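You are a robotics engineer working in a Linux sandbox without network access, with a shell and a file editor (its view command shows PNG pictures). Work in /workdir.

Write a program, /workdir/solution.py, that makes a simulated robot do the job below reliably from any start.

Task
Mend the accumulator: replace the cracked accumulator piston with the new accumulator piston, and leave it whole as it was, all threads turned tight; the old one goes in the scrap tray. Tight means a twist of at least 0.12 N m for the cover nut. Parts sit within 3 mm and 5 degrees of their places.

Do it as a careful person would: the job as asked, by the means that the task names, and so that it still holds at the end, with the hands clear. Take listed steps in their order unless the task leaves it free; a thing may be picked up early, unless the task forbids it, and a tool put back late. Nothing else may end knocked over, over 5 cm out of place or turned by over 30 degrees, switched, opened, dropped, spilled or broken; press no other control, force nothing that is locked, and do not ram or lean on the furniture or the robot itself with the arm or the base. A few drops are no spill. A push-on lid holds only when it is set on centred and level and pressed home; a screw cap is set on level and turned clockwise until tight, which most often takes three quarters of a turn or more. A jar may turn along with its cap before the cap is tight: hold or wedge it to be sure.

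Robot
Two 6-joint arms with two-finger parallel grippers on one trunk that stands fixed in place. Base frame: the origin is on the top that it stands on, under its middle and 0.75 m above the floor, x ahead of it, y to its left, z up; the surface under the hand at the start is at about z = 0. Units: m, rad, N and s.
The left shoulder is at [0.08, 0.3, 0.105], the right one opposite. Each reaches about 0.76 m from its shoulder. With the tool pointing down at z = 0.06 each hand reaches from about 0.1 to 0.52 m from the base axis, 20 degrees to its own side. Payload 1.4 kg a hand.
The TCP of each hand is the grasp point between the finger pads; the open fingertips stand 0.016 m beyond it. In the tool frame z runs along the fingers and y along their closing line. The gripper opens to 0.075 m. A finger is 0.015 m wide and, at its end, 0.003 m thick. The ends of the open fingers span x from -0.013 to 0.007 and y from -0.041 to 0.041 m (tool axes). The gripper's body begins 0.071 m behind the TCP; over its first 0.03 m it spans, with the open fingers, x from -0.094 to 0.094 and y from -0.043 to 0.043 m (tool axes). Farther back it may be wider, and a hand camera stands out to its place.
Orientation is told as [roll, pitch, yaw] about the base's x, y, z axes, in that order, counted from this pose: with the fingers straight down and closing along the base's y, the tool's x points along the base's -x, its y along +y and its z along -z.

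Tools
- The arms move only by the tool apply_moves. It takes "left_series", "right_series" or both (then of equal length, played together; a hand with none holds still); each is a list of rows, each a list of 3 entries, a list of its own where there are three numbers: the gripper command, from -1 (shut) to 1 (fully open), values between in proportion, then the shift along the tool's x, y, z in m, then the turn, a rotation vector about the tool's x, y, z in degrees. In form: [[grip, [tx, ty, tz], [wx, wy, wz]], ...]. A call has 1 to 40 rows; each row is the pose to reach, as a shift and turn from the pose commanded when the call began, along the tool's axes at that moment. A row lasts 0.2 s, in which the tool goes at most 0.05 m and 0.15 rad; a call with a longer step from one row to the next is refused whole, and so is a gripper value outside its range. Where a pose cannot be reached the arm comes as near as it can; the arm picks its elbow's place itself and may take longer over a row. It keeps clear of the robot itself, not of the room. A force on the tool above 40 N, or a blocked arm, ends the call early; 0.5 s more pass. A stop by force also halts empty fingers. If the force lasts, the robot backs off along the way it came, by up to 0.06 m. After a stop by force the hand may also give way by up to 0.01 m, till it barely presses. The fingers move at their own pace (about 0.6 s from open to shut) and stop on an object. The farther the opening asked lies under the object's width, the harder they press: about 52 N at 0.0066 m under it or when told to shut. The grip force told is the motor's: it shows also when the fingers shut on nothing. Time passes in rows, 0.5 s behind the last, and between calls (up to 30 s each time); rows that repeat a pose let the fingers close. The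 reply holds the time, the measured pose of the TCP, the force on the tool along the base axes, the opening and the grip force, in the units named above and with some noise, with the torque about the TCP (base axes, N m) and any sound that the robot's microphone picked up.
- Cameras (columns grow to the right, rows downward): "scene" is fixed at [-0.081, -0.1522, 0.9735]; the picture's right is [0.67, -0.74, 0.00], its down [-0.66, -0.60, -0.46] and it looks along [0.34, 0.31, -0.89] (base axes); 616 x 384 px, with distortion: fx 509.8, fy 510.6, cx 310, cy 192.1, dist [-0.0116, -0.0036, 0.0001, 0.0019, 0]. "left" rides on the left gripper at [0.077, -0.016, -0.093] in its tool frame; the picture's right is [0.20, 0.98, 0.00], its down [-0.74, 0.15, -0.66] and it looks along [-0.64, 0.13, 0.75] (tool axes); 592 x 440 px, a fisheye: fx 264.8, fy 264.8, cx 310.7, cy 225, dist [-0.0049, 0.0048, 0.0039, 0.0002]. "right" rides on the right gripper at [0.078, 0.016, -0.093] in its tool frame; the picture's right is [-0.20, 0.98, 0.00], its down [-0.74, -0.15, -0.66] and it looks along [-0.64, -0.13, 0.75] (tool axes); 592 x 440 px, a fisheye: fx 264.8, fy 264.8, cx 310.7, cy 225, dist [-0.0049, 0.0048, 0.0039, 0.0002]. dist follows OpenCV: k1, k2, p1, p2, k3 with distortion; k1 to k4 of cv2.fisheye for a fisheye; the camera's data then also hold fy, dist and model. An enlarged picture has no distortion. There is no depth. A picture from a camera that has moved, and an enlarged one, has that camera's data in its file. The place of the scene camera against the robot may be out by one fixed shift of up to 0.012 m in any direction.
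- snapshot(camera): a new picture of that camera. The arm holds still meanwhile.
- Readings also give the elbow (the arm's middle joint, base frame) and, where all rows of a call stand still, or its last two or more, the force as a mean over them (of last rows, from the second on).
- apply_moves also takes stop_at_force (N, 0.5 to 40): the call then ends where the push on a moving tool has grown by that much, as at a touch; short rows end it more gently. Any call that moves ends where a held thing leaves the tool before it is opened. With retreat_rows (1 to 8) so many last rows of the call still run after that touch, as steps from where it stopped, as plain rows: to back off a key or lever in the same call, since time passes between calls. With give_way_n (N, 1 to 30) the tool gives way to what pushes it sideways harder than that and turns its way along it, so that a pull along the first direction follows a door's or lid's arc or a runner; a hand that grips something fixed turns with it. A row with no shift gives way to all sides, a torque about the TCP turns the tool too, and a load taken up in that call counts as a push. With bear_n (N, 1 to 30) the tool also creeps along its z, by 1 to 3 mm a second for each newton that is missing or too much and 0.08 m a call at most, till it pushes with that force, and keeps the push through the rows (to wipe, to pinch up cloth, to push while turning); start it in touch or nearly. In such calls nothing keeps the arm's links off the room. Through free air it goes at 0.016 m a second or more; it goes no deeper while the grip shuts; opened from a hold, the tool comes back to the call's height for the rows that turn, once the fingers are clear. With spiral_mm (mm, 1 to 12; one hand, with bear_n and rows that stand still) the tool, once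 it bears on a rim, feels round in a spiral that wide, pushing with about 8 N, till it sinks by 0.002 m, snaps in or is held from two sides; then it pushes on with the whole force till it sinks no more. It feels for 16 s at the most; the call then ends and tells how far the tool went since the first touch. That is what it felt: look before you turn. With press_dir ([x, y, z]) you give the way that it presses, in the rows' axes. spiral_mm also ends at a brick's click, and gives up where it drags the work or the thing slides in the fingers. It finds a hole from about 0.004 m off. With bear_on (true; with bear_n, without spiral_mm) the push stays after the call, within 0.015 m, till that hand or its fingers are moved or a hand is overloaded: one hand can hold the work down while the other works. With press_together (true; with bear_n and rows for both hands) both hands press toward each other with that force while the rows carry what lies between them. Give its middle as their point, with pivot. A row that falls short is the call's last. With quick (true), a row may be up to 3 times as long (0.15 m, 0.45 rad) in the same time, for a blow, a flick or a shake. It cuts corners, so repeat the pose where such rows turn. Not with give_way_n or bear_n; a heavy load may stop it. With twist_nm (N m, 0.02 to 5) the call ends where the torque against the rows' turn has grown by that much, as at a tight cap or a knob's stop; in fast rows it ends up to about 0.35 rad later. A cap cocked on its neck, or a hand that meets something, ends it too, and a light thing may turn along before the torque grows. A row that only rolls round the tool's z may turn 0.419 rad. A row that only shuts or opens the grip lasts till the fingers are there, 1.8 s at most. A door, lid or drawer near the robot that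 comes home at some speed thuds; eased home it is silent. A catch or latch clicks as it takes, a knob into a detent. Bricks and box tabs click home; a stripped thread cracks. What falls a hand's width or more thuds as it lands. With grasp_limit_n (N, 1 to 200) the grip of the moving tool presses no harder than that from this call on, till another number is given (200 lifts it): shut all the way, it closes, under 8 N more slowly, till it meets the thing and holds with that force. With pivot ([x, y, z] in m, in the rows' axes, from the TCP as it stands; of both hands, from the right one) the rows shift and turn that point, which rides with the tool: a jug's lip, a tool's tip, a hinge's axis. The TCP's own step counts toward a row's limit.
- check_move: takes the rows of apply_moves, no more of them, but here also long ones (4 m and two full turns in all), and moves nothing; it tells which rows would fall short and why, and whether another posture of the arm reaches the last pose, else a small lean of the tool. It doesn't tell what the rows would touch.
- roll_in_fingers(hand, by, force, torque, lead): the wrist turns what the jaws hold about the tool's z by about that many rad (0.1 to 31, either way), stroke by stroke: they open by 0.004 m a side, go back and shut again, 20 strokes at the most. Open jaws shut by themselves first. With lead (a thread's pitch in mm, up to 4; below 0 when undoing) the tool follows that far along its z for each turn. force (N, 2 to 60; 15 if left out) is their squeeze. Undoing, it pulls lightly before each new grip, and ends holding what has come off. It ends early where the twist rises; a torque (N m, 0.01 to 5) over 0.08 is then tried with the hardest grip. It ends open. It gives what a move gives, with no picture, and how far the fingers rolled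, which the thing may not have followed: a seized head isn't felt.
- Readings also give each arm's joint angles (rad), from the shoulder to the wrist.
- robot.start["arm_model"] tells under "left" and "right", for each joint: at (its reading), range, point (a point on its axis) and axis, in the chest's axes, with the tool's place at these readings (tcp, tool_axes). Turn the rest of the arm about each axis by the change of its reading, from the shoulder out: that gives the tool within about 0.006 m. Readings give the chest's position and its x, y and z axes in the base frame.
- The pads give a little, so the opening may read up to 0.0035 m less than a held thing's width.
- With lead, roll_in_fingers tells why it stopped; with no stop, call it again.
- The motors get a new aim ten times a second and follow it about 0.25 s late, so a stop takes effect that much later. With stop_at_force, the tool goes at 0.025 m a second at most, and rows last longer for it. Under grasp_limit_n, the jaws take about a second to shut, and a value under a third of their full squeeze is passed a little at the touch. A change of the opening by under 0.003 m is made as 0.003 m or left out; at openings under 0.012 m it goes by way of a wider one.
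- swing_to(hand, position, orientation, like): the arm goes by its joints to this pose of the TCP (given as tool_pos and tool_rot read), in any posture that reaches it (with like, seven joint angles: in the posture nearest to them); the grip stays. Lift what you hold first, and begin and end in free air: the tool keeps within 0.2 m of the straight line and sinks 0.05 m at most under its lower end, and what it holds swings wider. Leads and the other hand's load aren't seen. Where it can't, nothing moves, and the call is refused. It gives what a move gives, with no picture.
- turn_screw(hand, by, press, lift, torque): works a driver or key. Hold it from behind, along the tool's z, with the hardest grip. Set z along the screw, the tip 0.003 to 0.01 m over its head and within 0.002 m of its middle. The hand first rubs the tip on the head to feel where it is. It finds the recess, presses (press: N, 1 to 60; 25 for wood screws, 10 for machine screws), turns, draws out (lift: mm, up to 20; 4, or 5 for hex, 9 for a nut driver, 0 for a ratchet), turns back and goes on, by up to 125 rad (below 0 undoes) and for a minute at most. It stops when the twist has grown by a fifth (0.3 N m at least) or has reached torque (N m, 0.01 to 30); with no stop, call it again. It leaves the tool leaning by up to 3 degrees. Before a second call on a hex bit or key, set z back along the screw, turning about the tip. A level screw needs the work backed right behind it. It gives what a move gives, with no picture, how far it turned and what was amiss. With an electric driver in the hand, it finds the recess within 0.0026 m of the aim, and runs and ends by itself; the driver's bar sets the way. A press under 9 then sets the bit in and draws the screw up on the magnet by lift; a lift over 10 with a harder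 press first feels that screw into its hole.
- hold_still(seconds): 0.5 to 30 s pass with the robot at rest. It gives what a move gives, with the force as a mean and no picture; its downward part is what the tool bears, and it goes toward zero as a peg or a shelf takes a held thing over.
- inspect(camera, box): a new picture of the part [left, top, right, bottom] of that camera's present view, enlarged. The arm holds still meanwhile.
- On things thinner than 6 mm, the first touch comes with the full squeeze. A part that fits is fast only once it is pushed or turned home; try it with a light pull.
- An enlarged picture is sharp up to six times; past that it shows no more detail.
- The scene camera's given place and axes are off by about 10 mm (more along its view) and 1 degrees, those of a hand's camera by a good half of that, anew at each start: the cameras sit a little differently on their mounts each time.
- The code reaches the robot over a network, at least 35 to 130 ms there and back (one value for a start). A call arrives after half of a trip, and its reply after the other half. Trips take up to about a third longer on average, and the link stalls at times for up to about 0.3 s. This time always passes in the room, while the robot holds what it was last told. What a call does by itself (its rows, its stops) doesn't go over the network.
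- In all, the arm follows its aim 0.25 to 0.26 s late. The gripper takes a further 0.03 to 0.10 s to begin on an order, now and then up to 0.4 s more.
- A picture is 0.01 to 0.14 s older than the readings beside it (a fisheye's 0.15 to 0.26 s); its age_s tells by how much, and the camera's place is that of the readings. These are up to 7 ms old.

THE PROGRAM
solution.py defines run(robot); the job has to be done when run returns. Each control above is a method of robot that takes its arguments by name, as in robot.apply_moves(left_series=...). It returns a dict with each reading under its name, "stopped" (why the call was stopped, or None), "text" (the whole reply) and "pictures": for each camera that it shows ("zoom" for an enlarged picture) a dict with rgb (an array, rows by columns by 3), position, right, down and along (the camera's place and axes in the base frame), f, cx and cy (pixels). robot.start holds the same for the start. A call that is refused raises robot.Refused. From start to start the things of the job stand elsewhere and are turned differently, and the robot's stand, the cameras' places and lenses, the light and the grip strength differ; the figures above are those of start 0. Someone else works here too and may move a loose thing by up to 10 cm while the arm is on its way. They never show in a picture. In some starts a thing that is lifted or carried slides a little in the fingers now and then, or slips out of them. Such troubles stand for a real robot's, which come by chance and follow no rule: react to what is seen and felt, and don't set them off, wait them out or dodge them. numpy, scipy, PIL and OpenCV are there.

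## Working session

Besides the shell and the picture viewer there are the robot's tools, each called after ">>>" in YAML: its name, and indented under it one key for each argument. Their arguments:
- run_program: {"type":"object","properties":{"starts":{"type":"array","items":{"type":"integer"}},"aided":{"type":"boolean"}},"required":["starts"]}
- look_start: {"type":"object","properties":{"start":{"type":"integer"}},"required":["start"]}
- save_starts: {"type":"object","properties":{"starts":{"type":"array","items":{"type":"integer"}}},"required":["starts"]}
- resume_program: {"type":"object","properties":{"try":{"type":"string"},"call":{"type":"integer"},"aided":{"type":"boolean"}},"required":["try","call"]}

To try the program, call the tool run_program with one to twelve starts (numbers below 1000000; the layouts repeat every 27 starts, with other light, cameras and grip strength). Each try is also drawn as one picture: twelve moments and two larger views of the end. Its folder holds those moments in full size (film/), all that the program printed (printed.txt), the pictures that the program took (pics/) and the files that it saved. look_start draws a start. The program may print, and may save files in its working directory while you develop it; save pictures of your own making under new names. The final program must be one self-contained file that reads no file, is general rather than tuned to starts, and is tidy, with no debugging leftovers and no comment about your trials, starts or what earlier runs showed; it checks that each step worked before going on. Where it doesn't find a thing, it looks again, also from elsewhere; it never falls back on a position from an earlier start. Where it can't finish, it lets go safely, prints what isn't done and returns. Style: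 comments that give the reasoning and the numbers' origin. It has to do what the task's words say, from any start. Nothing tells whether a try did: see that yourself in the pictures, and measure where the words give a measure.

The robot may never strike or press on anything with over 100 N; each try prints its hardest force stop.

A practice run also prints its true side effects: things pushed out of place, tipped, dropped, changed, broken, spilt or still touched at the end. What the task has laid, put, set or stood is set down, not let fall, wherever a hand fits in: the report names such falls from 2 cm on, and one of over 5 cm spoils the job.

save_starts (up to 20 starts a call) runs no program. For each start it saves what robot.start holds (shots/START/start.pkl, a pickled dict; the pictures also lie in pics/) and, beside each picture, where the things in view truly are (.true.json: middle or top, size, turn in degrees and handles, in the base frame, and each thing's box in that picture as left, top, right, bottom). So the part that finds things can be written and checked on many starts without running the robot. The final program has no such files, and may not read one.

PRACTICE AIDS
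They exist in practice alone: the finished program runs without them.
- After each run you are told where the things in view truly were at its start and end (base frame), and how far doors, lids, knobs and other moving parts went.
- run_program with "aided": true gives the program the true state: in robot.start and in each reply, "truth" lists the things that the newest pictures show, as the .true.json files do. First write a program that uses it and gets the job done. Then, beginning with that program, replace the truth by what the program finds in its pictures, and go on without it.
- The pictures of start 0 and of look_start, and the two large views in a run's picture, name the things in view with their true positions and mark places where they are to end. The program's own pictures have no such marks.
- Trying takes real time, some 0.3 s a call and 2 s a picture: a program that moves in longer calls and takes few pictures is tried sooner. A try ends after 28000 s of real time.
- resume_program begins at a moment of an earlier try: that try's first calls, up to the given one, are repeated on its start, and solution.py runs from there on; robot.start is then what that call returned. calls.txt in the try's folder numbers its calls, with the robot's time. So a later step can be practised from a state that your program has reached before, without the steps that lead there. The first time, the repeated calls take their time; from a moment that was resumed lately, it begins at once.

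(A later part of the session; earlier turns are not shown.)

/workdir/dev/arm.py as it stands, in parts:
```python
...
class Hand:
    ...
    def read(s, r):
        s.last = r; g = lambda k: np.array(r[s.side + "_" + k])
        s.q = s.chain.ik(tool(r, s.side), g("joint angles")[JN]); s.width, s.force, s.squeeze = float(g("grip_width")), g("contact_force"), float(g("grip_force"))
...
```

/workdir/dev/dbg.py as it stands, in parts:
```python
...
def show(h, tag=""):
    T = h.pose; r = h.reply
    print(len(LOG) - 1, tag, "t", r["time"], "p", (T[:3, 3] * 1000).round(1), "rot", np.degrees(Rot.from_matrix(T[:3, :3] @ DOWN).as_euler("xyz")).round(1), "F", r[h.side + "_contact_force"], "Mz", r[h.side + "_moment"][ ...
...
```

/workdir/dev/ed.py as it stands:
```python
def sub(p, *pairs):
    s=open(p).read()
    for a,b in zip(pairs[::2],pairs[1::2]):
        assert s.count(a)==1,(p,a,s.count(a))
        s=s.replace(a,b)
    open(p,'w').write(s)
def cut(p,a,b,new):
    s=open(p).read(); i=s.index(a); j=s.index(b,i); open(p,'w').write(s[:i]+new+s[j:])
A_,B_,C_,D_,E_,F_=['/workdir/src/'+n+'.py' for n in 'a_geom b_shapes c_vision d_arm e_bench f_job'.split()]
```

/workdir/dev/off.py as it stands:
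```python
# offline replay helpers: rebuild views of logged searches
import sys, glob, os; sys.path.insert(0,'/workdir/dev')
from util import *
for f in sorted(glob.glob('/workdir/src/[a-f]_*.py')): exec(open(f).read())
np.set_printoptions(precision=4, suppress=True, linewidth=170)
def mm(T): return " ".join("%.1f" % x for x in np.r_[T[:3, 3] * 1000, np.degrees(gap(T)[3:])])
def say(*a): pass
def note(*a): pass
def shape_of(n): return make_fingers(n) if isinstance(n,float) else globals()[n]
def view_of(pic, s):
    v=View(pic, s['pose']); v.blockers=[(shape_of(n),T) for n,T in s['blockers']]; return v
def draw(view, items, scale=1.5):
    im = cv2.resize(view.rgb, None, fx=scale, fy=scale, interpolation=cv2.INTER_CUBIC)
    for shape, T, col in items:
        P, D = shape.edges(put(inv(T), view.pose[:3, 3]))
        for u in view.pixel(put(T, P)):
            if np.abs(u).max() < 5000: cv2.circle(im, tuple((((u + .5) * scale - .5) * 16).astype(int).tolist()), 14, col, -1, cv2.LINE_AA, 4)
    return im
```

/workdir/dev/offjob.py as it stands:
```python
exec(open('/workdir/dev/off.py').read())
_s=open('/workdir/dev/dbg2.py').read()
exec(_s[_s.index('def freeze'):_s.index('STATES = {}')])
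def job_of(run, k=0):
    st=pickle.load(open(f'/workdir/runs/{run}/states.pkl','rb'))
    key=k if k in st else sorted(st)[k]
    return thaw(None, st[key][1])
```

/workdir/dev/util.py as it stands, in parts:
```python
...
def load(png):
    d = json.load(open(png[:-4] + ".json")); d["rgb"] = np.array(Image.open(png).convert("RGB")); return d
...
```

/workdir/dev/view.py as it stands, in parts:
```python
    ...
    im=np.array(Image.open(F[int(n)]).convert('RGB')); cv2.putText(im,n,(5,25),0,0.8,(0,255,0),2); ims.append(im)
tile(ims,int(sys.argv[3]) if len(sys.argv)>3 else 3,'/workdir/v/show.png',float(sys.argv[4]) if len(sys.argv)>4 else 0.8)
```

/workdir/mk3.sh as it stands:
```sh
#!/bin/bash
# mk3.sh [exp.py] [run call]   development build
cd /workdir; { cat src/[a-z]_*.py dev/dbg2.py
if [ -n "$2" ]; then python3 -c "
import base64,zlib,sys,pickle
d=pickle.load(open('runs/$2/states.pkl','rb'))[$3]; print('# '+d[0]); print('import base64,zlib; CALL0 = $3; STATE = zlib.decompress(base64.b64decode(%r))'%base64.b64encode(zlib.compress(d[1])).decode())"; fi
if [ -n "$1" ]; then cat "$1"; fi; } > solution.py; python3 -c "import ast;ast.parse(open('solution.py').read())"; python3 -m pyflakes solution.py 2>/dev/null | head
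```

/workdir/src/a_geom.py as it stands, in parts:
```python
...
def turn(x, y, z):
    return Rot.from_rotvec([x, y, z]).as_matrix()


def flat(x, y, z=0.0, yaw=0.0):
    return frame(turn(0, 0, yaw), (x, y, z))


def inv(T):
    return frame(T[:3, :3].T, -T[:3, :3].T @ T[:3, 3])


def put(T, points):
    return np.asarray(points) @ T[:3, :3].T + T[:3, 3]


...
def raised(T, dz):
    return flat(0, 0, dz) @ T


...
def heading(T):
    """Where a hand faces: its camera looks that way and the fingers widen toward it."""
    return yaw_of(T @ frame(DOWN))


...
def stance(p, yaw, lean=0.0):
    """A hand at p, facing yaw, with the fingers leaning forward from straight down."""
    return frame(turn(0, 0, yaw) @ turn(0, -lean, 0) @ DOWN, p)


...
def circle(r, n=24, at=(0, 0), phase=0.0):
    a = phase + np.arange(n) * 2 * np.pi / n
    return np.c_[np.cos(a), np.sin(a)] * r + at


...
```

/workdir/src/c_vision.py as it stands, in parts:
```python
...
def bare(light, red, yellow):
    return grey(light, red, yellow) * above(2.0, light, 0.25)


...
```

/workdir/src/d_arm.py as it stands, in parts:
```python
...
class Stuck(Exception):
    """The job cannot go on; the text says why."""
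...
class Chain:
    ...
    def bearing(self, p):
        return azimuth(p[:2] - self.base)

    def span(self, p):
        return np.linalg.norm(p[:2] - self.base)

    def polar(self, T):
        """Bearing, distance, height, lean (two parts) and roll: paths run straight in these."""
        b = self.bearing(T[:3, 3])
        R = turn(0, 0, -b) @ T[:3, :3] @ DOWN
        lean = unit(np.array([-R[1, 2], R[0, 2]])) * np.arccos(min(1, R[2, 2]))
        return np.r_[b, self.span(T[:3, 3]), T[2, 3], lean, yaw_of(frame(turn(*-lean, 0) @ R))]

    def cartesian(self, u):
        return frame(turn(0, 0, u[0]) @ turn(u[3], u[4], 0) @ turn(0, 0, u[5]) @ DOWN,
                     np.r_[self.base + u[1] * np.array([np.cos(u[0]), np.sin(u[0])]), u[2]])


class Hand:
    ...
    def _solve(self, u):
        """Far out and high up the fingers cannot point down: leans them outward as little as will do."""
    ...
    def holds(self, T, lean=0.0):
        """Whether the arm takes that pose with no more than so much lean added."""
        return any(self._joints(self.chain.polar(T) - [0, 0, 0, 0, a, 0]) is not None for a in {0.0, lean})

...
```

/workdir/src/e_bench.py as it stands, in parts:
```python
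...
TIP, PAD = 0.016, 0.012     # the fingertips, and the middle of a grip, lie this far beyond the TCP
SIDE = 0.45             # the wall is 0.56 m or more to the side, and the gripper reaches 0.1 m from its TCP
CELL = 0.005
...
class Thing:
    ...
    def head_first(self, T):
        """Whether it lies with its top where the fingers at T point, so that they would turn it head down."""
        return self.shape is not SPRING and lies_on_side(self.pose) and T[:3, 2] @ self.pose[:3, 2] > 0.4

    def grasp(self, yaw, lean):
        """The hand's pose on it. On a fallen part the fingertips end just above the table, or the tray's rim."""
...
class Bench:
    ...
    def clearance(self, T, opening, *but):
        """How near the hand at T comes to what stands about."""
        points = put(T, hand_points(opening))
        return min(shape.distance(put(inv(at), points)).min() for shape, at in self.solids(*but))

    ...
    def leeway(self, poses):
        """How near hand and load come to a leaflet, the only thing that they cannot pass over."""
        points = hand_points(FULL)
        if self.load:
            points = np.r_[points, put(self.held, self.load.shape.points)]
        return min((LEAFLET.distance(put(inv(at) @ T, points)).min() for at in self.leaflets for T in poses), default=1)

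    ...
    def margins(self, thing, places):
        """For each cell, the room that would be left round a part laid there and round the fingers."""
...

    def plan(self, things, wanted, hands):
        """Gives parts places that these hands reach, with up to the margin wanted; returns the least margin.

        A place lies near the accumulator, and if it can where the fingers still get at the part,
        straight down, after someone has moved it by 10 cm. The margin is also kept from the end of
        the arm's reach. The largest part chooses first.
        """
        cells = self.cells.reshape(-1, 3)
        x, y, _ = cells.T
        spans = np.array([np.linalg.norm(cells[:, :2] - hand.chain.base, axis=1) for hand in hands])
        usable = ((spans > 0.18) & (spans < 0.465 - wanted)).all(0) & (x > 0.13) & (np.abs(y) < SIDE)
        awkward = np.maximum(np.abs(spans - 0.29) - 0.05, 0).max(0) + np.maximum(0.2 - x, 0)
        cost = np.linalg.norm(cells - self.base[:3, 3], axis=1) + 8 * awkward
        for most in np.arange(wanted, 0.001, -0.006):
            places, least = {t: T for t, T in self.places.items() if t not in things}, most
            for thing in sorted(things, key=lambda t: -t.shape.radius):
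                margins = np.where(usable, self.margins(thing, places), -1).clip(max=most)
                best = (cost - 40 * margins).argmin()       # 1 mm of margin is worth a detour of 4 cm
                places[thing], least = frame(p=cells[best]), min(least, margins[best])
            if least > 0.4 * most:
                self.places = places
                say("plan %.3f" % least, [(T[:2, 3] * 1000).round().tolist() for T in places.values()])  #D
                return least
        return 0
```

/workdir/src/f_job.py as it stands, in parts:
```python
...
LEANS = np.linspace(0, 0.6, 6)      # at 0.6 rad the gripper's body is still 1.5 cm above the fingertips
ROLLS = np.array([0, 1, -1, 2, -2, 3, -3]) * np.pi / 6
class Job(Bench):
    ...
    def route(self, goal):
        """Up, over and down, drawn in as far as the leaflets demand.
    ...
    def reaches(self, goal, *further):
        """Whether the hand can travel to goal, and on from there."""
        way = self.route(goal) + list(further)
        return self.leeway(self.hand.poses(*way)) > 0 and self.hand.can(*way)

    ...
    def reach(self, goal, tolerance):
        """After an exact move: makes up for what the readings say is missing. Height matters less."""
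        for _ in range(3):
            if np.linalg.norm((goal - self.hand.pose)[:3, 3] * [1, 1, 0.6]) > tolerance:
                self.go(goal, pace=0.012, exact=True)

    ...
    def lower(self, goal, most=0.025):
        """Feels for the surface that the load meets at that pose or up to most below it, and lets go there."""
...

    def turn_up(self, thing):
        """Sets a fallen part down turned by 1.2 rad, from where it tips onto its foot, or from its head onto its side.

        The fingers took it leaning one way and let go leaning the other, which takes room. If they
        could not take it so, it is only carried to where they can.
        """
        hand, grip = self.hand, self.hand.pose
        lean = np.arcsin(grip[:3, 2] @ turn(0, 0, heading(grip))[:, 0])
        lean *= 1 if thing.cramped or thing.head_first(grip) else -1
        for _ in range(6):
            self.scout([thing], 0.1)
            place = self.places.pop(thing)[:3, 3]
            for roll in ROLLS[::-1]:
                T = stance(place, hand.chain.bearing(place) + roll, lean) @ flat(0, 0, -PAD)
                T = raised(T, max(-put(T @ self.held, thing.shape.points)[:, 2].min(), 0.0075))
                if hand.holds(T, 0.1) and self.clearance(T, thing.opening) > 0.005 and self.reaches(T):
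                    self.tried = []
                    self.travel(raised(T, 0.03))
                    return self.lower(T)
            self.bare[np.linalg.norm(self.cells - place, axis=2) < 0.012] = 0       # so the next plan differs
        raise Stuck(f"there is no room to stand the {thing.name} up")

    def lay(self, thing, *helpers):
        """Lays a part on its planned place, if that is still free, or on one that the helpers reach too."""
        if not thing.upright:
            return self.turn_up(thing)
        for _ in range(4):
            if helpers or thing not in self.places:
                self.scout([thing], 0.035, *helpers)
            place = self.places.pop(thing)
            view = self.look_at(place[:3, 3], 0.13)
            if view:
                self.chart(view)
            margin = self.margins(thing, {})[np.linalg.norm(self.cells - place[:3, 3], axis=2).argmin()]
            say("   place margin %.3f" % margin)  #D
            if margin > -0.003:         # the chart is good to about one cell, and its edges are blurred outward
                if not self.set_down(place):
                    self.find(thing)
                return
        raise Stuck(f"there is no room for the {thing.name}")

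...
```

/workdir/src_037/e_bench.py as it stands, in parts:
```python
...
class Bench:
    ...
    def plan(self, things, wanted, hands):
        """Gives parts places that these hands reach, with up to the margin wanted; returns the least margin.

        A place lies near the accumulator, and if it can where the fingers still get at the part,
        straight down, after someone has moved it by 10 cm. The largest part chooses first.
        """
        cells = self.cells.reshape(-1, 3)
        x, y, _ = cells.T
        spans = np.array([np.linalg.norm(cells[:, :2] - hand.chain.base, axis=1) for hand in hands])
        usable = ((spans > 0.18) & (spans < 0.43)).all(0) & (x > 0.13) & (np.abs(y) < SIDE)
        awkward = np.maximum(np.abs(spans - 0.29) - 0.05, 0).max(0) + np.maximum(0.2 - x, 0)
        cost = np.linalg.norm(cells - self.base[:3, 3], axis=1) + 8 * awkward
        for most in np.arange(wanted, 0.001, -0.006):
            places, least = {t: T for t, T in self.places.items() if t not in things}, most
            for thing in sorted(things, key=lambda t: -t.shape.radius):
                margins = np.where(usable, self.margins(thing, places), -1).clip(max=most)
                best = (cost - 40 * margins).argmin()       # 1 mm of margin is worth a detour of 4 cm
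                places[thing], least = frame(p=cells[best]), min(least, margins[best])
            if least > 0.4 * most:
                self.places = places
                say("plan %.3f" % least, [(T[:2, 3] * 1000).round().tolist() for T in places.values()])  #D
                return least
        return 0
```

```bash
cd /workdir; grep -v "true \|leeway" runs/059_start38/trace.txt | cut -c1-110 | grep -v "nut 120\|spring 120\|set down\|held\|place margin" | awk '$1<=900' | awk '{ if ($2=="spot" && $1==last) {printf " | %s", $(NF-6)} else {printf "\n%s", $0}; last=$1 }' | cut -c1-130
```

```text
465 == take spring t 805.6
468       spot spring 20 0.97/1.00 266.2 220.2 0.4 0.4 -0.1 32.2
469    approach 0 lean 0.00 False cost 0.0
472       spot spring 15 0.90/1.00 264.6 220.0 0.9 0.2 -0.7 32.1
474       spot spring 5 0.86/1.00 264.0 220.0 1.2 0.0 -0.9 32.1
477    shut spring 0.0228 49.4
478 == put spring t 824.7
480 DROP spring 0.03 0.8 24.8 46.7 16.6 -48.8 -4.6 -58.0
482 == lost spring t 833.5
482 == take spring t 833.5
485       spot spring 20 0.45/1.00 248.2 157.4 -0.2 0.2 0.0 -61.1 | 0.73/1.00
486    approach -52 lean 0.60 False cost 1.5
489       spot spring 15 0.92/1.00 250.5 169.4 11.9 67.6 73.8 -64.5
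491       spot spring 5 0.52/1.00 251.5 141.4 11.6 -71.4 68.1 71.0
496    shut spring 0.0229 49.6
497 plan 0.033 [[265.0, 220.0]]
507       spot spring 20 0.98/1.00 276.8 241.1 0.9 0.2 0.3 -111.8
508    approach 0 lean 0.00 False cost 0.0
511       spot spring 15 0.93/1.00 274.8 240.9 1.7 1.0 -0.2 -111.9
513       spot spring 5 0.91/1.00 273.9 240.7 2.1 1.5 -0.7 -111.9
517    shut spring 0.0229 49.4
518 == put spring t 900.5
518 plan 0.033 [[265.0, 220.0]]
531       spot spring 15 0.92/1.00 264.5 221.3 1.5 0.8 -0.3 -117.8
531 TRIAL OK
531 == take spring t 916.2
534       spot spring 20 0.98/1.00 267.1 220.6 -0.0 0.3 0.3 -117.8
535    approach 0 lean 0.00 False cost 0.0
538       spot spring 15 0.93/1.00 265.3 220.1 1.0 1.0 -0.3 -117.8
540       spot spring 5 0.92/1.00 264.7 220.2 1.2 1.1 -0.4 -117.8
544    shut spring 0.0229 50.7
545 == put spring t 935.7
549 DROP spring 0.03 0.8 -58.8 -5.3 18.2 29.6 -49.2 -125.3
551 == lost spring t 943.8
551 == take spring t 943.8
554       spot spring 20 0.53/1.00 139.6 94.0 0.1 0.1 0.1 -133.6 | 0.69/1.00
555    approach 34 lean 0.60 False cost 4.7
559       spot spring 15 0.41/0.71 136.1 95.8 11.8 25.6 90.3 -24.2
562       spot spring 20 0.55/1.00 145.8 89.9 -0.2 -0.3 -0.0 -33.5 | 0.68/1.00
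563    approach 33 lean 0.60 False cost 15.5
565       spot spring 15 0.35/0.87 145.1 69.7 12.8 -52.5 79.8 51.4
568       spot spring 20 0.53/1.00 145.0 90.8 -1.1 -0.1 0.1 145.8 | 0.69/1.00
569    approach 45 lean 0.30 True cost 21.0
572       spot spring 15 0.83/0.95 133.3 97.1 12.9 26.5 91.1 -24.6
574       spot spring 5 0.44/0.76 131.0 94.8 13.0 17.1 98.1 -14.1
577       spot spring 20 0.53/1.00 138.2 95.7 -0.8 -0.1 0.2 -32.2 | 0.72/1.00
578    approach 75 lean 0.30 True cost 21.5
581       spot spring 15 0.81/1.00 134.3 97.4 12.5 24.9 88.4 -24.6
583       spot spring 5 0.55/1.00 138.3 100.6 12.2 24.0 89.5 -23.2
586       spot spring 20 0.50/1.00 143.5 98.1 0.8 0.1 -0.1 -30.0 | 0.74/1.00
587    approach -105 lean 0.00 True cost 22.0
590       spot spring 15 0.74/1.00 162.7 82.9 10.6 -108.0 34.2 106.6
592       spot spring 5 0.72/1.00 159.4 84.9 10.0 -110.2 31.4 108.6
597    shut spring 0.0228 50.6
598 plan 0.033 [[265.0, 220.0]]
610       spot spring 20 0.51/1.00 266.2 237.8 0.5 0.0 0.2 -113.7 | 0.79/1.00
611    approach 80 lean 0.00 False cost 5.3
614       spot spring 15 0.88/1.00 262.9 220.4 11.4 -51.6 82.3 49.0
616       spot spring 5 0.92/1.00 263.0 219.6 11.3 -52.2 82.5 49.2
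619    shut spring 0.0227 48.6
620 plan 0.033 [[265.0, 220.0]]
632       spot spring 20 0.45/1.00 259.9 220.6 -1.0 0.0 -0.4 -111.4 | 0.79/1.00
633    approach -91 lean 0.60 False cost 2.7
636       spot spring 15 0.94/1.00 266.4 231.8 10.4 86.0 58.7 -83.8
638       spot spring 5 0.73/1.00 254.3 202.9 9.3 -52.2 77.6 53.1
643    shut spring 0.0227 49.6
644 plan 0.033 [[265.0, 220.0]]
655       spot spring 20 0.97/1.00 274.5 236.1 0.8 0.2 0.3 -112.1
656    approach -0 lean 0.00 False cost 0.0
659       spot spring 15 0.93/1.00 273.0 236.1 1.3 0.9 -0.3 -112.1
661       spot spring 5 0.93/1.00 272.4 235.5 1.4 1.5 -0.9 -112.1
664    shut spring 0.0227 49.5
665 == put spring t 1201.1
665 plan 0.033 [[265.0, 220.0]]
678       spot spring 15 0.92/1.00 263.3 221.2 1.3 0.8 -0.5 -116.9
678 TRIAL OK
678 == take spring t 1217.3
681       spot spring 20 0.97/1.00 265.0 220.7 0.6 0.1 0.2 -116.9
682    approach -0 lean 0.00 False cost 0.0
685       spot spring 15 0.94/1.00 263.8 220.0 1.1 0.8 -0.3 -116.8
687       spot spring 5 0.92/1.00 263.2 219.7 1.6 1.4 -1.3 -116.8
690    shut spring 0.0227 49.5
691 == put spring t 1234.9
693 DROP spring 0.054 0.8 28.4 -67.3 42.7 2.8 66.5 152.3
695 == lost spring t 1243.8
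695 == take spring t 1243.8
698       spot spring 20 0.97/1.00 254.5 0.6 1.7 -0.1 -0.1 165.4
699    approach -60 lean 0.00 False cost 1.0
702       spot spring 15 0.92/1.00 255.3 0.3 2.7 0.1 1.1 165.4
704       spot spring 5 0.92/1.00 254.7 1.0 3.4 0.2 1.9 165.4
708    shut spring 0.0228 49.1
709 == put spring t 1265.2
709 plan 0.033 [[265.0, 220.0]]
722       spot spring 15 0.91/1.00 264.5 219.9 1.1 0.7 -0.7 -99.0
722 TRIAL OK
722 == take cover nut t 1282.3
725       spot cover nut 20 0.95/1.00 410.2 403.0 -1.1 0.2 -0.2 134.9
726    approach -1 lean 0.00 False cost 0.0
730       spot cover nut 15 0.94/1.00 412.3 401.8 -2.2 0.4 -0.8 134.7
732       spot cover nut 5 0.88/1.00 412.1 401.0 -2.9 0.3 -1.0 134.4
736    !! stopped in row 1 (left hand): the force on the tool passed its limit at 40 N (the readings are from 
737    shut cover nut 0.0141 51.2
738 == put cover nut t 1307.4
744 DROP cover nut 0.03 0.95 -57.1 -2.7 21.0 -56.6 -13.3 76.9
746 == lost cover nut t 1319.7
746 == take cover nut t 1319.7
749       spot cover nut 20 0.91/1.00 167.5 77.6 -0.5 -0.1 0.1 92.4
753    approach 60 lean 0.60 True cost 22.1
757       spot cover nut 15 0.89/1.00 168.7 77.1 0.5 -0.2 0.2 93.9
759       spot cover nut 5 0.80/1.00 168.0 76.9 1.4 -0.4 0.4 93.9
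764    shut cover nut 0.0174 50.9
765 == put cover nut t 1345.6
765 == relay cover nut t 1345.6
765 plan 0.035 [[410.0, 400.0]]
779       spot cover nut 15 0.93/1.00 414.4 398.8 -1.1 0.3 0.1 54.8
779 == take cover nut t 1366.4
782       spot cover nut 20 0.88/1.00 412.0 402.0 -1.1 0.1 0.0 54.8
783    approach -21 lean 0.00 False cost 0.4
786       spot cover nut 15 0.94/1.00 414.6 401.4 -2.1 0.5 -0.4 54.9
788       spot cover nut 5 0.91/1.00 414.6 401.0 -2.2 0.5 -0.8 55.0
792    shut cover nut 0.014 47.7
793 == put cover nut t 1388.7
793 plan 0.035 [[410.0, 400.0]]
808       spot cover nut 15 0.91/1.00 407.5 402.8 -0.2 0.5 -0.4 76.3
808 TRIAL OK
808 == take cover nut t 1408.0
811       spot cover nut 20 0.90/1.00 241.5 287.6 -1.2 0.0 -0.0 114.2
812    approach -2 lean 0.00 False cost 0.0
815       spot cover nut 15 0.94/1.00 241.1 287.0 -2.5 0.1 -0.7 115.2
817       spot cover nut 5 0.91/1.00 242.2 286.8 -2.6 -0.0 -1.0 115.0
822    shut cover nut 0.0174 51.1
823 == put cover nut t 1432.4
827 DROP cover nut 0.03 0.95 -55.6 25.7 25.0 -57.6 -15.0 80.6
829 == lost cover nut t 1441.3
829 == take cover nut t 1441.3
832       spot cover nut 20 0.87/1.00 166.3 107.0 -0.4 0.0 0.1 125.8
833    approach 67 lean 0.60 False cost 15.4
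836       spot cover nut 15 0.45/1.00 167.8 106.6 0.3 -0.1 0.1 131.3
839       spot cover nut 20 0.90/1.00 165.9 106.9 -0.5 -0.0 0.0 128.6
840    approach 70 lean 0.60 False cost 18.5
842       spot cover nut 15 0.61/1.00 167.9 106.4 0.6 -0.1 0.2 131.5
844       spot cover nut 5 0.47/1.00 171.3 107.8 -0.3 -0.7 0.2 130.7
849    shut cover nut 0.0173 50.9
850 == put cover nut t 1477.0
850 == relay cover nut t 1477.0
850 plan 0.028 [[240.0, 285.0]]
865       spot cover nut 15 0.93/1.00 243.5 283.2 -1.3 0.3 -0.1 143.6
865 == take cover nut t 1496.5
868       spot cover nut 20 0.90/1.00 241.8 282.9 -0.8 0.0 -0.0 143.2
869    approach 29 lean 0.00 False cost 0.5
872       spot cover nut 15 0.94/1.00 242.1 282.0 -2.6 0.3 -0.7 143.5
874       spot cover nut 5 0.90/1.00 242.2 282.0 -2.7 0.2 -1.2 143.1
877    shut cover nut 0.014 46.5
878 == put cover nut t 1517.0
878 plan 0.028 [[240.0, 285.0]]
892       spot cover nut 15 0.94/1.00 235.5 286.1 -1.2 0.1 -0.5 115.5
892 TRIAL OK
892 == take cover nut t 1535.4
895       spot cover nut 20 0.93/1.00 315.7 -44.9 -0.0 -0.0 0.0 125.8
896    approach -1 lean 0.00 False cost 0.0
900       spot cover nut 15 0.95/1.00 314.6 -45.4 0.5 -0.5 0.4 126.0
```

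```bash
cd /workdir; grep -v "true \|leeway" runs/059_start38/trace.txt | cut -c1-110 | grep -v "nut 120\|spring 120\|held\|place margin\|plan 0" | awk '$1>900 && $1<1160' | awk '{ if ($2=="spot" && $1==last) {printf " | %s", $(NF-6)} else if ($2=="set") {printf " sd %s", $6} else {printf "\n%s", $0}; last=$1 }' | cut -c1-130; grep "true cover nut" runs/059_start38/trace.txt | awk '$1>900 && $1<1160'
```

```text
902       spot cover nut 5 0.94/1.00 314.9 -45.2 1.2 -0.9 0.2 126.1
907    shut cover nut 0.0178 40.6
908 == put cover nut t 1562.3
913 DROP cover nut 0.062 0.95 -39.1 54.1 60.7 -72.5 14.8 139.3
915 == lost cover nut t 1571.3
915 == take cover nut t 1571.3
918       spot cover nut 20 0.53/1.00 183.6 148.3 -1.0 -0.0 0.1 137.3 | 0.56/1.00 | 0.79/1.00
921    approach -30 lean 0.60 True cost 22.8
925       spot cover nut 15 0.78/1.00 177.2 144.3 8.3 -14.9 107.5 53.4
927       spot cover nut 5 0.58/1.00 176.7 143.9 8.3 -14.9 107.4 53.4
932    shut cover nut 0.0103 50.9 sd 0.4 sd 0.2 sd 4.8
946       spot cover nut 20 0.47/1.00 304.6 164.3 -0.2 -0.1 0.2 151.3 | 0.51/1.00 | 0.82/1.00
947    approach 23 lean 0.00 False cost 4.6
950       spot cover nut 15 0.90/1.00 297.7 164.7 8.0 31.2 97.8 18.5
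952       spot cover nut 5 0.93/1.00 297.7 164.1 7.8 30.8 98.0 18.3
956    shut cover nut 0.0175 50.7 sd 0.3 sd 5.1
968       spot cover nut 20 0.37/1.00 301.4 171.8 0.6 0.1 0.1 -100.7 | 0.44/1.00 | 0.79/1.00
969    approach -88 lean 0.00 False cost 5.1
972       spot cover nut 15 0.88/1.00 302.4 180.2 8.4 102.6 32.7 -61.4
974       spot cover nut 5 0.89/1.00 301.8 178.7 8.3 106.5 34.8 -57.8
979    shut cover nut 0.0174 50.6 sd -0.3 sd 4.0
991       spot cover nut 20 0.40/1.00 301.7 175.6 0.5 0.1 0.1 -96.3 | 0.41/1.00 | 0.81/1.00
992    approach 84 lean 0.00 False cost 5.1
995       spot cover nut 15 0.78/1.00 301.6 178.3 8.2 106.8 29.8 -63.2
997       spot cover nut 5 0.79/1.00 301.6 178.4 8.0 106.8 29.8 -62.8
1001    shut cover nut 0.0178 40.0 sd 0.6 sd 5.3
1013       spot cover nut 20 0.55/1.00 301.5 178.9 0.3 0.0 0.1 75.7 | 0.56/1.00 | 0.76/1.00
1014    approach -88 lean 0.00 False cost 5.1
1017       spot cover nut 15 0.84/1.00 297.6 170.9 8.7 -32.7 106.5 66.0
1019       spot cover nut 5 0.75/1.00 297.1 170.5 8.8 -32.3 106.6 65.9
1022    shut cover nut 0.0179 40.6 sd -0.7 sd 3.3
1034       spot cover nut 20 0.58/1.00 301.4 176.2 -0.1 0.0 -0.0 75.2 | 0.52/1.00 | 0.77/1.00
1035    approach -88 lean 0.00 False cost 5.1
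1038       spot cover nut 15 0.84/1.00 297.6 168.7 8.5 -31.1 106.0 65.7
1040       spot cover nut 5 0.77/1.00 296.9 168.8 8.0 -31.3 105.9 65.7
1045    shut cover nut 0.0176 35.5 sd -0.6 sd 4.2
1057       spot cover nut 20 0.57/1.00 303.8 176.5 0.6 0.0 0.0 75.2 | 0.50/1.00 | 0.75/1.00
1058    approach -85 lean 0.00 False cost 5.1
1062       spot cover nut 15 0.80/1.00 299.0 169.4 8.9 -34.4 105.6 68.2
1064       spot cover nut 5 0.77/1.00 299.0 168.9 8.2 -34.4 105.8 67.9
1067    shut cover nut 0.0178 40.0 sd -0.6 sd 4.1
1079       spot cover nut 20 0.57/1.00 301.2 175.9 -0.7 -0.0 0.2 105.1 | 0.56/1.00 | 0.75/1.00
1080    approach -84 lean 0.00 False cost 5.1
1083       spot cover nut 15 0.83/1.00 298.2 171.8 8.5 -34.6 106.2 67.7
1085       spot cover nut 5 0.75/1.00 297.5 172.1 8.4 -34.7 106.4 67.4
1088    shut cover nut 0.0178 40.4 sd -0.2 sd 4.1
1100       spot cover nut 20 0.56/1.00 301.5 180.7 -0.1 0.0 0.0 72.7 | 0.56/1.00 | 0.77/1.00
1101    approach -89 lean 0.00 False cost 5.2
1104       spot cover nut 15 0.80/1.00 297.8 173.6 8.8 -30.6 106.8 64.9
1106       spot cover nut 5 0.77/1.00 297.5 173.6 8.5 -30.5 106.6 64.8
1110    shut cover nut 0.0178 40.2 sd 0.0 sd 3.2
1122       spot cover nut 20 0.58/1.00 302.1 180.7 0.4 -0.0 0.0 75.2 | 0.59/1.00 | 0.74/1.00
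1123    approach -88 lean 0.00 False cost 5.1
1126       spot cover nut 15 0.81/1.00 297.7 173.1 8.5 -31.5 105.8 66.0
1128       spot cover nut 5 0.75/1.00 297.0 173.0 8.4 -31.4 106.0 65.9
1131    shut cover nut 0.0178 40.1 sd 0.2 sd 3.9
1140 TRIAL FAILED the cover nut cannot be picked up
1140 == take cover nut t 1985.4
1143       spot cover nut 20 0.96/1.00 406.3 404.6 -1.0 0.1 -0.0 76.1
1144    approach -1 lean 0.00 False cost 0.0
1148       spot cover nut 15 0.93/1.00 408.6 404.0 -2.1 0.6 -0.5 76.3
1150       spot cover nut 5 0.89/1.00 408.6 403.4 -2.7 0.7 -0.8 76.2
1155    shut cover nut 0.0175 50.9
1156 == put cover nut t 2011.2
1158 DROP cover nut 0.038 0.95 50.1 32.4 30.1 -55.1 -8.9 -36.4
918          true cover nut [194, 147, 9] 128.0 102
946          true cover nut [317, 162, 8] 78.0 101
968          true cover nut [313, 172, 9] -32.0 102
991          true cover nut [313, 172, 9] -36.0 102
1013          true cover nut [313, 173, 9] 147.0 102
1034          true cover nut [313, 170, 8] 146.0 101
1057          true cover nut [314, 171, 8] 150.0 101
1079          true cover nut [313, 174, 9] 149.0 102
1100          true cover nut [313, 175, 9] 145.0 102
1122          true cover nut [313, 175, 8] 147.0 101
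1143          true cover nut [314, 170, 9] 145.0 102
```

```bash
cd /workdir; python3 - <<'E'
exec(open('/workdir/dev/ed.py').read())
cut(F_, '    def turn_up(self, thing):', '    def lay(self, thing, *helpers):', '''    def turn_up(self, thing):
        """Sets a fallen part down turned by 1.2 rad, from where it tips onto its foot, or from its head onto its side.

        The fingers took it leaning one way and let go leaning the other. If they could not take it
        so, it is only carried to where they have room to lean either way.
        """
        hand, grip = self.hand, self.hand.pose
        lean = np.arcsin(grip[:3, 2] @ turn(0, 0, heading(grip))[:, 0])
        carried = abs(lean) < 0.3 or thing.cramped or thing.head_first(grip)
        for _ in range(8):
            self.scout([thing], 0.1)
            place = raised(self.places.pop(thing), 0.0075)[:3, 3]
            for yaw in hand.chain.bearing(place) + ROLLS[::-1]:
                poses = [stance(place, yaw, a) @ flat(0, 0, -PAD)
                         for a in ((lean, LEANS[-1], -LEANS[-1]) if carried else (-lean,))]
                goal = raised(poses[0], max(-put(poses[0] @ self.held, thing.shape.points)[:, 2].min(), 0))
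                roomy = all(hand.holds(T) and self.clearance(T, thing.opening) > 0.007 for T in (goal, *poses[1:]))
                if roomy and self.reaches(goal):
                    self.tried = []
                    self.travel(raised(goal, 0.03))
                    return self.lower(goal)
            self.bare[np.linalg.norm(self.cells - place, axis=2) < 0.012] = 0       # so the next plan differs
        raise Stuck(f"there is no room to stand the {thing.name} up")

''')
E
./mk3.sh; awk 'length > 120 && !/#D$/ {print FILENAME": "FNR": "length}' src/*.py
cat > dev/t_tip2.py <<'E'
exec(open('/workdir/dev/offjob.py').read())
import glob,os
from multiprocessing import Pool
say=lambda *a: None
class Done(Exception): pass
def one(run):
    st=pickle.load(open(f'/workdir/runs/{run}/states.pkl','rb'))
    ks=[k for k in sorted(st) if st[k][0]=='take new piston']
    if not ks: return run,None
    out=[]
    for name,lean,cr in (('nut',0.6,0),('nut',-0.6,0),('nut',0,0),('nut',0.6,1),('spring',0,0),('new',0.6,0),('new',-0.6,0),('new',0,0)):
        job=job_of(run,ks[0]); hand=job.hand=job.main
        thing={'nut':job.nuts[0],'spring':job.spring,'new':job.new}[name]
        p=hand.chain.cartesian(np.r_[0,0.3,0,0,0,0])[:3,3]
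        best=None
        for yaw in (np.pi/2,-np.pi/2):
            thing.pose=flat(*p,yaw)@thing.falls[-1 if name!='new' else 0]
            grip=thing.grasp(np.pi/2,lean)
            if not thing.head_first(grip): break
        hand.q=hand._solve(hand.chain.polar(raised(grip,0.03))); job.held=inv(grip)@thing.pose; job.load=thing; thing.cramped=bool(cr)
        job.reaches=lambda g,*f: job.leeway(hand.poses(*job.route(g)))>0
        n=[0]
        def scout(things,m):
            n[0]+=1
            if not job.plan(things,m,[hand]): raise Stuck('noplan')
        job.scout=scout
        def travel(g): raise Done()
        job.travel=travel
        try: job.turn_up(thing)
        except Done: out.append(str(n[0]))
        except Stuck as e: out.append('X%d'%n[0])
    return run,' '.join(out)
runs=sorted(os.path.basename(r) for r in glob.glob('/workdir/runs/05[125]_*'))
with Pool(4) as P:
    for r in P.imap(one,runs): print(*r,flush=True)
E
nproc; python3 dev/t_tip2.py;  grep -v "true \|leeway" runs/059_start38/trace.txt | cut -c1-110 | grep -v "nut 120\|spring 120\|held\|place margin\|plan 0" | awk '$1>1156' | grep -v "spot cover nut [0-9]* 0.[89]" | awk '{ if ($2=="spot" && $1==last) {printf " | %s", $(NF-6)} else if ($2=="set") {printf " sd %s", $6} else {printf "\n%s", $0}; last=$1 }' | cut -c1-100 | grep -v "spot cover nut 20\|nut 15 0.[67]\|nut 5 0.[67]"
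```

```text
2
051_start107 1 1 1 1 1 1 1 1
051_start108 1 1 1 1 1 1 1 4
051_start109 1 1 1 1 1 1 1 1
051_start110 1 1 1 1 1 1 1 1
051_start111 1 1 1 1 1 1 1 1
051_start112 1 1 2 2 1 1 1 1
051_start113 X8 X8 X8 X8 X8 X7 X7 X7
051_start114 1 1 1 1 1 1 1 1
051_start115 None
051_start116 X5 X5 X5 X5 X5 X4 X4 X4
051_start117 1 1 1 1 1 1 1 1
051_start118 1 1 1 1 1 1 1 1
052_start115 1 1 1 1 1 1 1 1
052_start119 X8 X8 X8 X8 X8 X8 X8 X8
052_start120 1 1 1 1 1 1 1 1
052_start121 1 1 1 1 1 1 1 1
052_start122 1 1 1 1 1 1 1 1
052_start123 1 1 2 2 1 1 1 2
052_start124 None
052_start125 1 1 1 1 1 1 1 1
052_start126 1 1 1 1 1 1 1 2
052_start127 1 1 1 1 2 1 1 1
052_start128 2 2 3 3 1 1 1 2
052_start129 1 1 1 1 1 1 1 1
055_start130 1 1 1 1 1 1 1 1
055_start131 1 1 2 2 2 1 1 1
055_start132 1 1 1 1 1 1 1 1
055_start134 1 1 1 1 1 1 1 1
055_start135 1 1 1 1 1 1 1 3
055_start136 1 1 1 1 1 1 1 1
055_start137 1 1 1 1 1 1 1 1
055_start138 1 1 1 1 1 1 1 1
055_start139 1 1 2 2 1 1 1 1
055_start140 X8 X8 X8 X8 X8 X8 X8 X8
055_start141 1 1 1 1 1 1 1 1

1158 DROP cover nut 0.038 0.95 50.1 32.4 30.1 -55.1 -8.9 -36.4
1160 == lost cover nut t 2021.6
1160 == take cover nut t 2021.6
1164    approach -55 lean 0.00 False cost 5.3
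1172    shut cover nut 0.0178 40.5 sd -0.5 sd 1.8 sd 6.3
1186    approach 32 lean 0.00 False cost 5.4
1196    shut cover nut 0.0178 40.6 sd -0.7 sd 2.3 sd 7.0
1211    approach 31 lean 0.00 False cost 5.0
1219    shut cover nut 0.0178 39.3 sd 1.3 sd 1.0 sd 5.8
1233    approach 30 lean 0.00 False cost 5.1
1241    shut cover nut 0.0178 40.0 sd -0.1 sd 2.5 sd 7.3
1255    approach 32 lean 0.00 False cost 5.1
1264    shut cover nut 0.0178 40.3 sd -1.0 sd 2.0 sd 6.6
1278    approach 30 lean 0.00 False cost 5.1
1286    shut cover nut 0.0178 39.9 sd 0.1 sd 1.6 sd 6.0
1301    approach 30 lean 0.00 False cost 5.0
1311    shut cover nut 0.0178 39.6 sd 1.1 sd 2.0 sd 6.6
1325    approach 31 lean 0.00 False cost 5.0
1334    shut cover nut 0.0179 39.7 sd 0.6 sd 1.0 sd 5.5
1348    approach 31 lean 0.00 False cost 4.8
1356    shut cover nut 0.0178 40.4 sd -0.1 sd 2.3 sd 7.1
1370    approach 30 lean 0.00 False cost 5.1
1380    shut cover nut 0.0178 39.7 sd -0.7 sd 2.4 sd 7.0
1390 TRIAL FAILED the cover nut cannot be picked up
1390 == take cover nut t 2440.2
1394    approach -1 lean 0.00 False cost 0.0
1404    shut cover nut 0.0142 45.2
1405 == put cover nut t 2462.8
1407 DROP cover nut 0.03 0.95 26.7 46.9 25.5 -48.8 25.8 3.9
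1409 == lost cover nut t 2472.6
1409 == take cover nut t 2472.6
1413    approach -45 lean 0.60 True cost 22.1
1422    shut cover nut 0.0106 51.2 sd 1.2 sd 0.2 sd 4.2
1436    approach 0 lean 0.00 False cost 3.6
1444    shut cover nut 0.0176 34.9 sd 0.2 sd 1.4 sd 6.0
1458    approach -94 lean -0.60 False cost 2.3
1469    shut cover nut 0.0139 49.5 sd 1.5 sd 6.1
1483    approach 30 lean 0.00 False cost 0.5
1491    shut cover nut 0.0142 47.8
1492 == put cover nut t 2620.0 sd 1.1 sd 2.0 sd 6.7
1507 TRIAL OK
1507 == take cover nut t 2640.1
1511    approach -88 lean 0.00 False cost 5.1
1521    shut cover nut 0.0178 40.9 sd -0.8 sd 3.5
1534    approach 90 lean 0.00 False cost 5.2
1542    shut cover nut 0.0176 35.1 sd 0.7 sd 4.9
1555    approach 86 lean 0.00 False cost 5.1
1563    shut cover nut 0.0179 40.4 sd 1.4 sd 5.9
1576    approach -90 lean 0.00 False cost 5.2
1586    shut cover nut 0.0177 40.3 sd -0.3 sd 3.1
1599    approach -86 lean 0.00 False cost 5.1
1608    shut cover nut 0.0178 40.0 sd -0.2 sd 4.0
1621    approach -89 lean 0.00 False cost 5.2
1629    shut cover nut 0.0179 39.6 sd -0.6 sd 4.1
1642    approach -87 lean 0.00 False cost 5.1
1653    shut cover nut 0.0178 39.9 sd 0.1 sd 3.8
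1666    approach 90 lean 0.00 False cost 5.2
1677    shut cover nut 0.0175 50.7 sd 1.0 sd 5.7
1690    approach 89 lean 0.00 False cost 5.2
1699    shut cover nut 0.0178 39.9 sd 1.5 sd 5.8
1712    approach -90 lean 0.00 False cost 5.2
1722    shut cover nut 0.0177 40.4 sd -0.9 sd 2.7 sd 6.9
1732 TRIAL FAILED the cover nut cannot be picked up
1732 == end t 3061.3
```

```bash
cd /workdir; cat > dev/t_tip3.py <<'E'
exec(open('/workdir/dev/offjob.py').read())
import cv2
say=lambda *a: None
ims=[]
for run in ('051_start113','051_start116','052_start119','055_start140'):
    st=pickle.load(open(f'/workdir/runs/{run}/states.pkl','rb'))
    k=[k for k in sorted(st) if st[k][0]=='take new piston'][0]
    job=job_of(run,k); hand=job.hand=job.main; thing=job.nuts[0]; job.load=thing
    m=job.margins(thing,{}).reshape(121,241); im=np.dstack([job.bare*100,np.clip(m*4000,0,255),job.paper*100]).astype(np.uint8)
    im=cv2.resize(im,None,fx=3,fy=3,interpolation=0)
    print(run,hand.side,job.base[:2,3].round(3),len(job.leaflets))
    for i in range(0,121,3):
        for j in range(0,241,3):
            p=job.cells[i,j]+(0,0,0.0075)
            if m[i,j]<0.0 or abs(p[1])>SIDE or not 0.15<hand.chain.span(p)<0.5: continue
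            ok={}
            for yaw in hand.chain.bearing(p)+ROLLS:
                for a in (0.6,-0.6):
                    T=stance(p,yaw,a)@flat(0,0,-PAD); ok[yaw,a]=hand.holds(T) and job.clearance(T,thing.opening)>0.007
            both=any(ok[y,0.6] and ok[y,-0.6] for y,_ in ok); neg=any(v for (y,a),v in ok.items() if a<0); pos=any(v for (y,a),v in ok.items() if a>0)
            cv2.circle(im,(j*3+1,i*3+1),3,(255,255,255) if both else (0,255,255) if neg and pos else (0,0,255),-1)
    job.plan([thing],0.1,[hand]); q=(job.places[thing][:2,3]-job.cells[0,0,:2])/CELL; cv2.circle(im,(int(q[1]*3),int(q[0]*3)),8,(255,0,255),2)
    ims.append(im[::-1,::-1])
cv2.imwrite('v/show.png',np.vstack([np.hstack(ims[:2]),np.hstack(ims[2:])]))
E
python3 dev/t_tip3.py
```

```text
051_start113 left [0.181 0.185] 1
051_start116 left [0.185 0.033] 3
052_start119 left [0.223 0.082] 1
055_start140 left [0.182 0.185] 2
```

View /workdir/v/show.png

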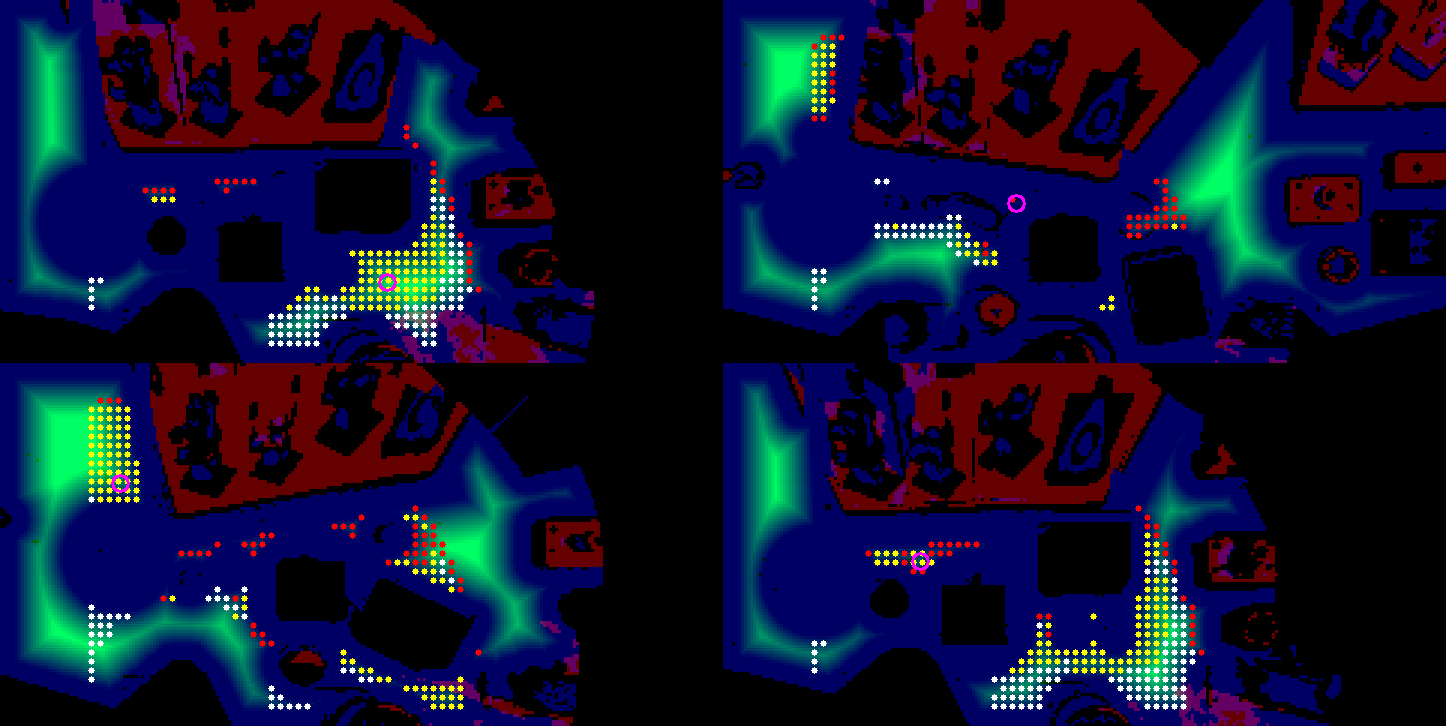

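```bash
cd /workdir; sed -i 's/np.r_\[0,0.3,0,0,0,0\]/np.r_[-0.6,0.21,0,0,0,0]/; s/raised(grip,0.03)/raised(grip,0.15)/; s/thing.pose=flat(\*p,yaw)/thing.pose=flat(*p,yaw-0.6)/; s/thing.grasp(np.pi\/2,lean)/thing.grasp(np.pi\/2-0.6,lean)/; s/Pool(4)/Pool(2)/; s/05\[125\]_/0[45][1245]_/' dev/t_tip2.py; python3 dev/t_tip2.py | grep -v "1 1 1 1 1 1 1 1"
```

```text
041_start38 1 1 3 3 2 2 1 2
042_start38 1 1 2 2 2 2 1 2
044_start27 1 1 1 1 1 1 1 5
044_start43 1 1 1 1 2 1 1 1
044_start47 1 2 3 3 1 1 1 2
044_start50 1 1 1 1 2 1 1 1
044_start73 1 1 3 3 1 1 1 1
045_start106 1 1 3 3 1 1 1 2
045_start31 1 1 2 2 1 1 1 1
045_start34 1 1 1 1 2 1 1 1
045_start42 1 1 1 1 1 2 1 2
045_start45 1 1 1 1 1 1 1 2
045_start59 1 1 2 2 X7 1 1 X5
045_start62 1 1 1 1 4 2 1 3
051_start108 1 1 1 1 1 1 1 4
051_start112 1 1 2 2 1 1 1 1
051_start113 1 1 X8 X8 X8 1 1 X7
051_start115 None
051_start116 2 1 2 2 2 2 1 2
052_start119 1 1 8 8 4 2 1 7
052_start123 1 1 2 2 1 1 1 2
052_start124 None
052_start126 1 1 1 1 1 1 1 2
052_start127 1 1 1 1 2 1 1 1
052_start128 1 2 3 3 1 1 1 2
054_start38 1 1 3 3 4 2 1 2
055_start131 1 1 2 2 2 1 1 1
055_start135 1 1 1 1 1 1 1 3
055_start139 1 1 2 2 1 1 1 1
055_start140 1 1 X8 X8 X8 1 1 X8
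```

```bash
cd /workdir; python3 - <<'E'
exec(open('/workdir/dev/ed.py').read())
cut(F_, '''        for _ in range(8):
            self.scout([thing], 0.1)''', '''        raise Stuck(f"there is no room to stand the''', '''        margins = np.where(self.usable([hand], 0.05), self.margins(thing, {}), -1)
        roomiest = np.argsort(-margins)[:(margins > 0.002).sum():5]
        for place, roll in product(self.cells.reshape(-1, 3)[roomiest] + (0, 0, 0.0075), ROLLS[::-1]):
            goal, *later = (stance(place, hand.chain.bearing(place) + roll, a) @ flat(0, 0, -PAD)
                            for a in ((lean, LEANS[-1], -LEANS[-1]) if carried else (-lean,)))
            goal = raised(goal, max(-put(goal @ self.held, thing.shape.points)[:, 2].min(), 0))
            roomy = all(self.clearance(T, thing.opening) > 0.007 and hand.holds(T) for T in (goal, *later))
            if roomy and self.reaches(goal):
                self.tried = []
                self.travel(raised(goal, 0.03))
                return self.lower(goal)
''')
sub(E_, '''    def plan(self, things, wanted, hands):''', '''    def usable(self, hands, margin):
        """For each cell, whether all these hands reach it with that margin to spare."""
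        x, y, _ = self.cells.reshape(-1, 3).T
        spans = self.spans(hands)
        return ((spans > 0.18) & (spans < 0.465 - margin)).all(0) & (x > 0.13) & (np.abs(y) < SIDE)

    def spans(self, hands):
        return np.array([np.linalg.norm(self.cells[..., :2] - hand.chain.base, axis=2).ravel() for hand in hands])

    def plan(self, things, wanted, hands):''',
'''        straight down, after someone has moved it by 10 cm. The margin is also kept from the end of
        the arm's reach. The largest part chooses first.
''','''        straight down, after someone has moved it by 10 cm. The largest part chooses first.
''',
'''        cells = self.cells.reshape(-1, 3)
        x, y, _ = cells.T
        spans = np.array([np.linalg.norm(cells[:, :2] - hand.chain.base, axis=1) for hand in hands])
        usable = ((spans > 0.18) & (spans < 0.465 - wanted)).all(0) & (x > 0.13) & (np.abs(y) < SIDE)
        awkward = np.maximum(np.abs(spans - 0.29) - 0.05, 0).max(0) + np.maximum(0.2 - x, 0)
''','''        cells, usable = self.cells.reshape(-1, 3), self.usable(hands, wanted)
        awkward = np.maximum(np.abs(self.spans(hands) - 0.29) - 0.05, 0).max(0) + np.maximum(0.2 - cells[:, 0], 0)
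''')
s=open('dev/t_tip2.py').read()
s=s.replace("def travel(g): raise Done()","def travel(g): n[0]=int(1000*job.margins(thing,{})[np.linalg.norm(job.cells[...,:2]-put(g,(0,0,PAD))[:2],axis=2).argmin()]); raise Done()").replace("    return run,' '.join(out)","    return run,' '.join(out),'%.0f'%(time.time()-t0)").replace("    out=[]","    out=[]; import time; t0=time.time()")
open('dev/t_tip2.py','w').write(s)
E
./mk3.sh; awk 'length > 120 && !/#D$/ {print FILENAME": "FNR": "length}' src/*.py; grep -n "scout(" src/*.py; python3 dev/t_tip2.py | awk '{m=999; for(i=2;i<=9;i++) if ($i+0<m) m=$i+0; if (m<25 || $10>5) print}'
```

```text
src/f_job.py:158:        self.scout(self.nuts + [self.cover, self.spring], 0.035)
src/f_job.py:160:    def scout(self, things, margin, *helpers):
src/f_job.py:374:                self.scout([thing], 0.035, *helpers)
041_start38 78 78 9 9 25 25 25 25 3
042_start38 78 78 22 22 25 25 25 25 3
044_start27 29 29 29 29 35 22 22 22 1
044_start53 49 49 48 48 47 49 49 22 2
045_start59 47 47 X0 X0 X0 47 47 X0 6
045_start62 39 39 39 39 39 27 27 11 1
051_start107 46 46 46 46 46 44 44 19 2
051_start108 29 29 29 29 35 23 23 23 1
051_start113 57 57 X0 X0 X0 47 47 X0 6
051_start115 None
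051_start116 27 27 8 8 11 27 27 14 1
052_start119 69 69 10 10 30 23 23 23 3
052_start124 None
054_start38 78 78 19 19 29 25 25 25 3
055_start134 49 49 48 48 45 49 49 22 3
055_start135 29 29 29 29 35 23 23 23 2
055_start140 20 20 8 8 2 20 20 X0 3
```

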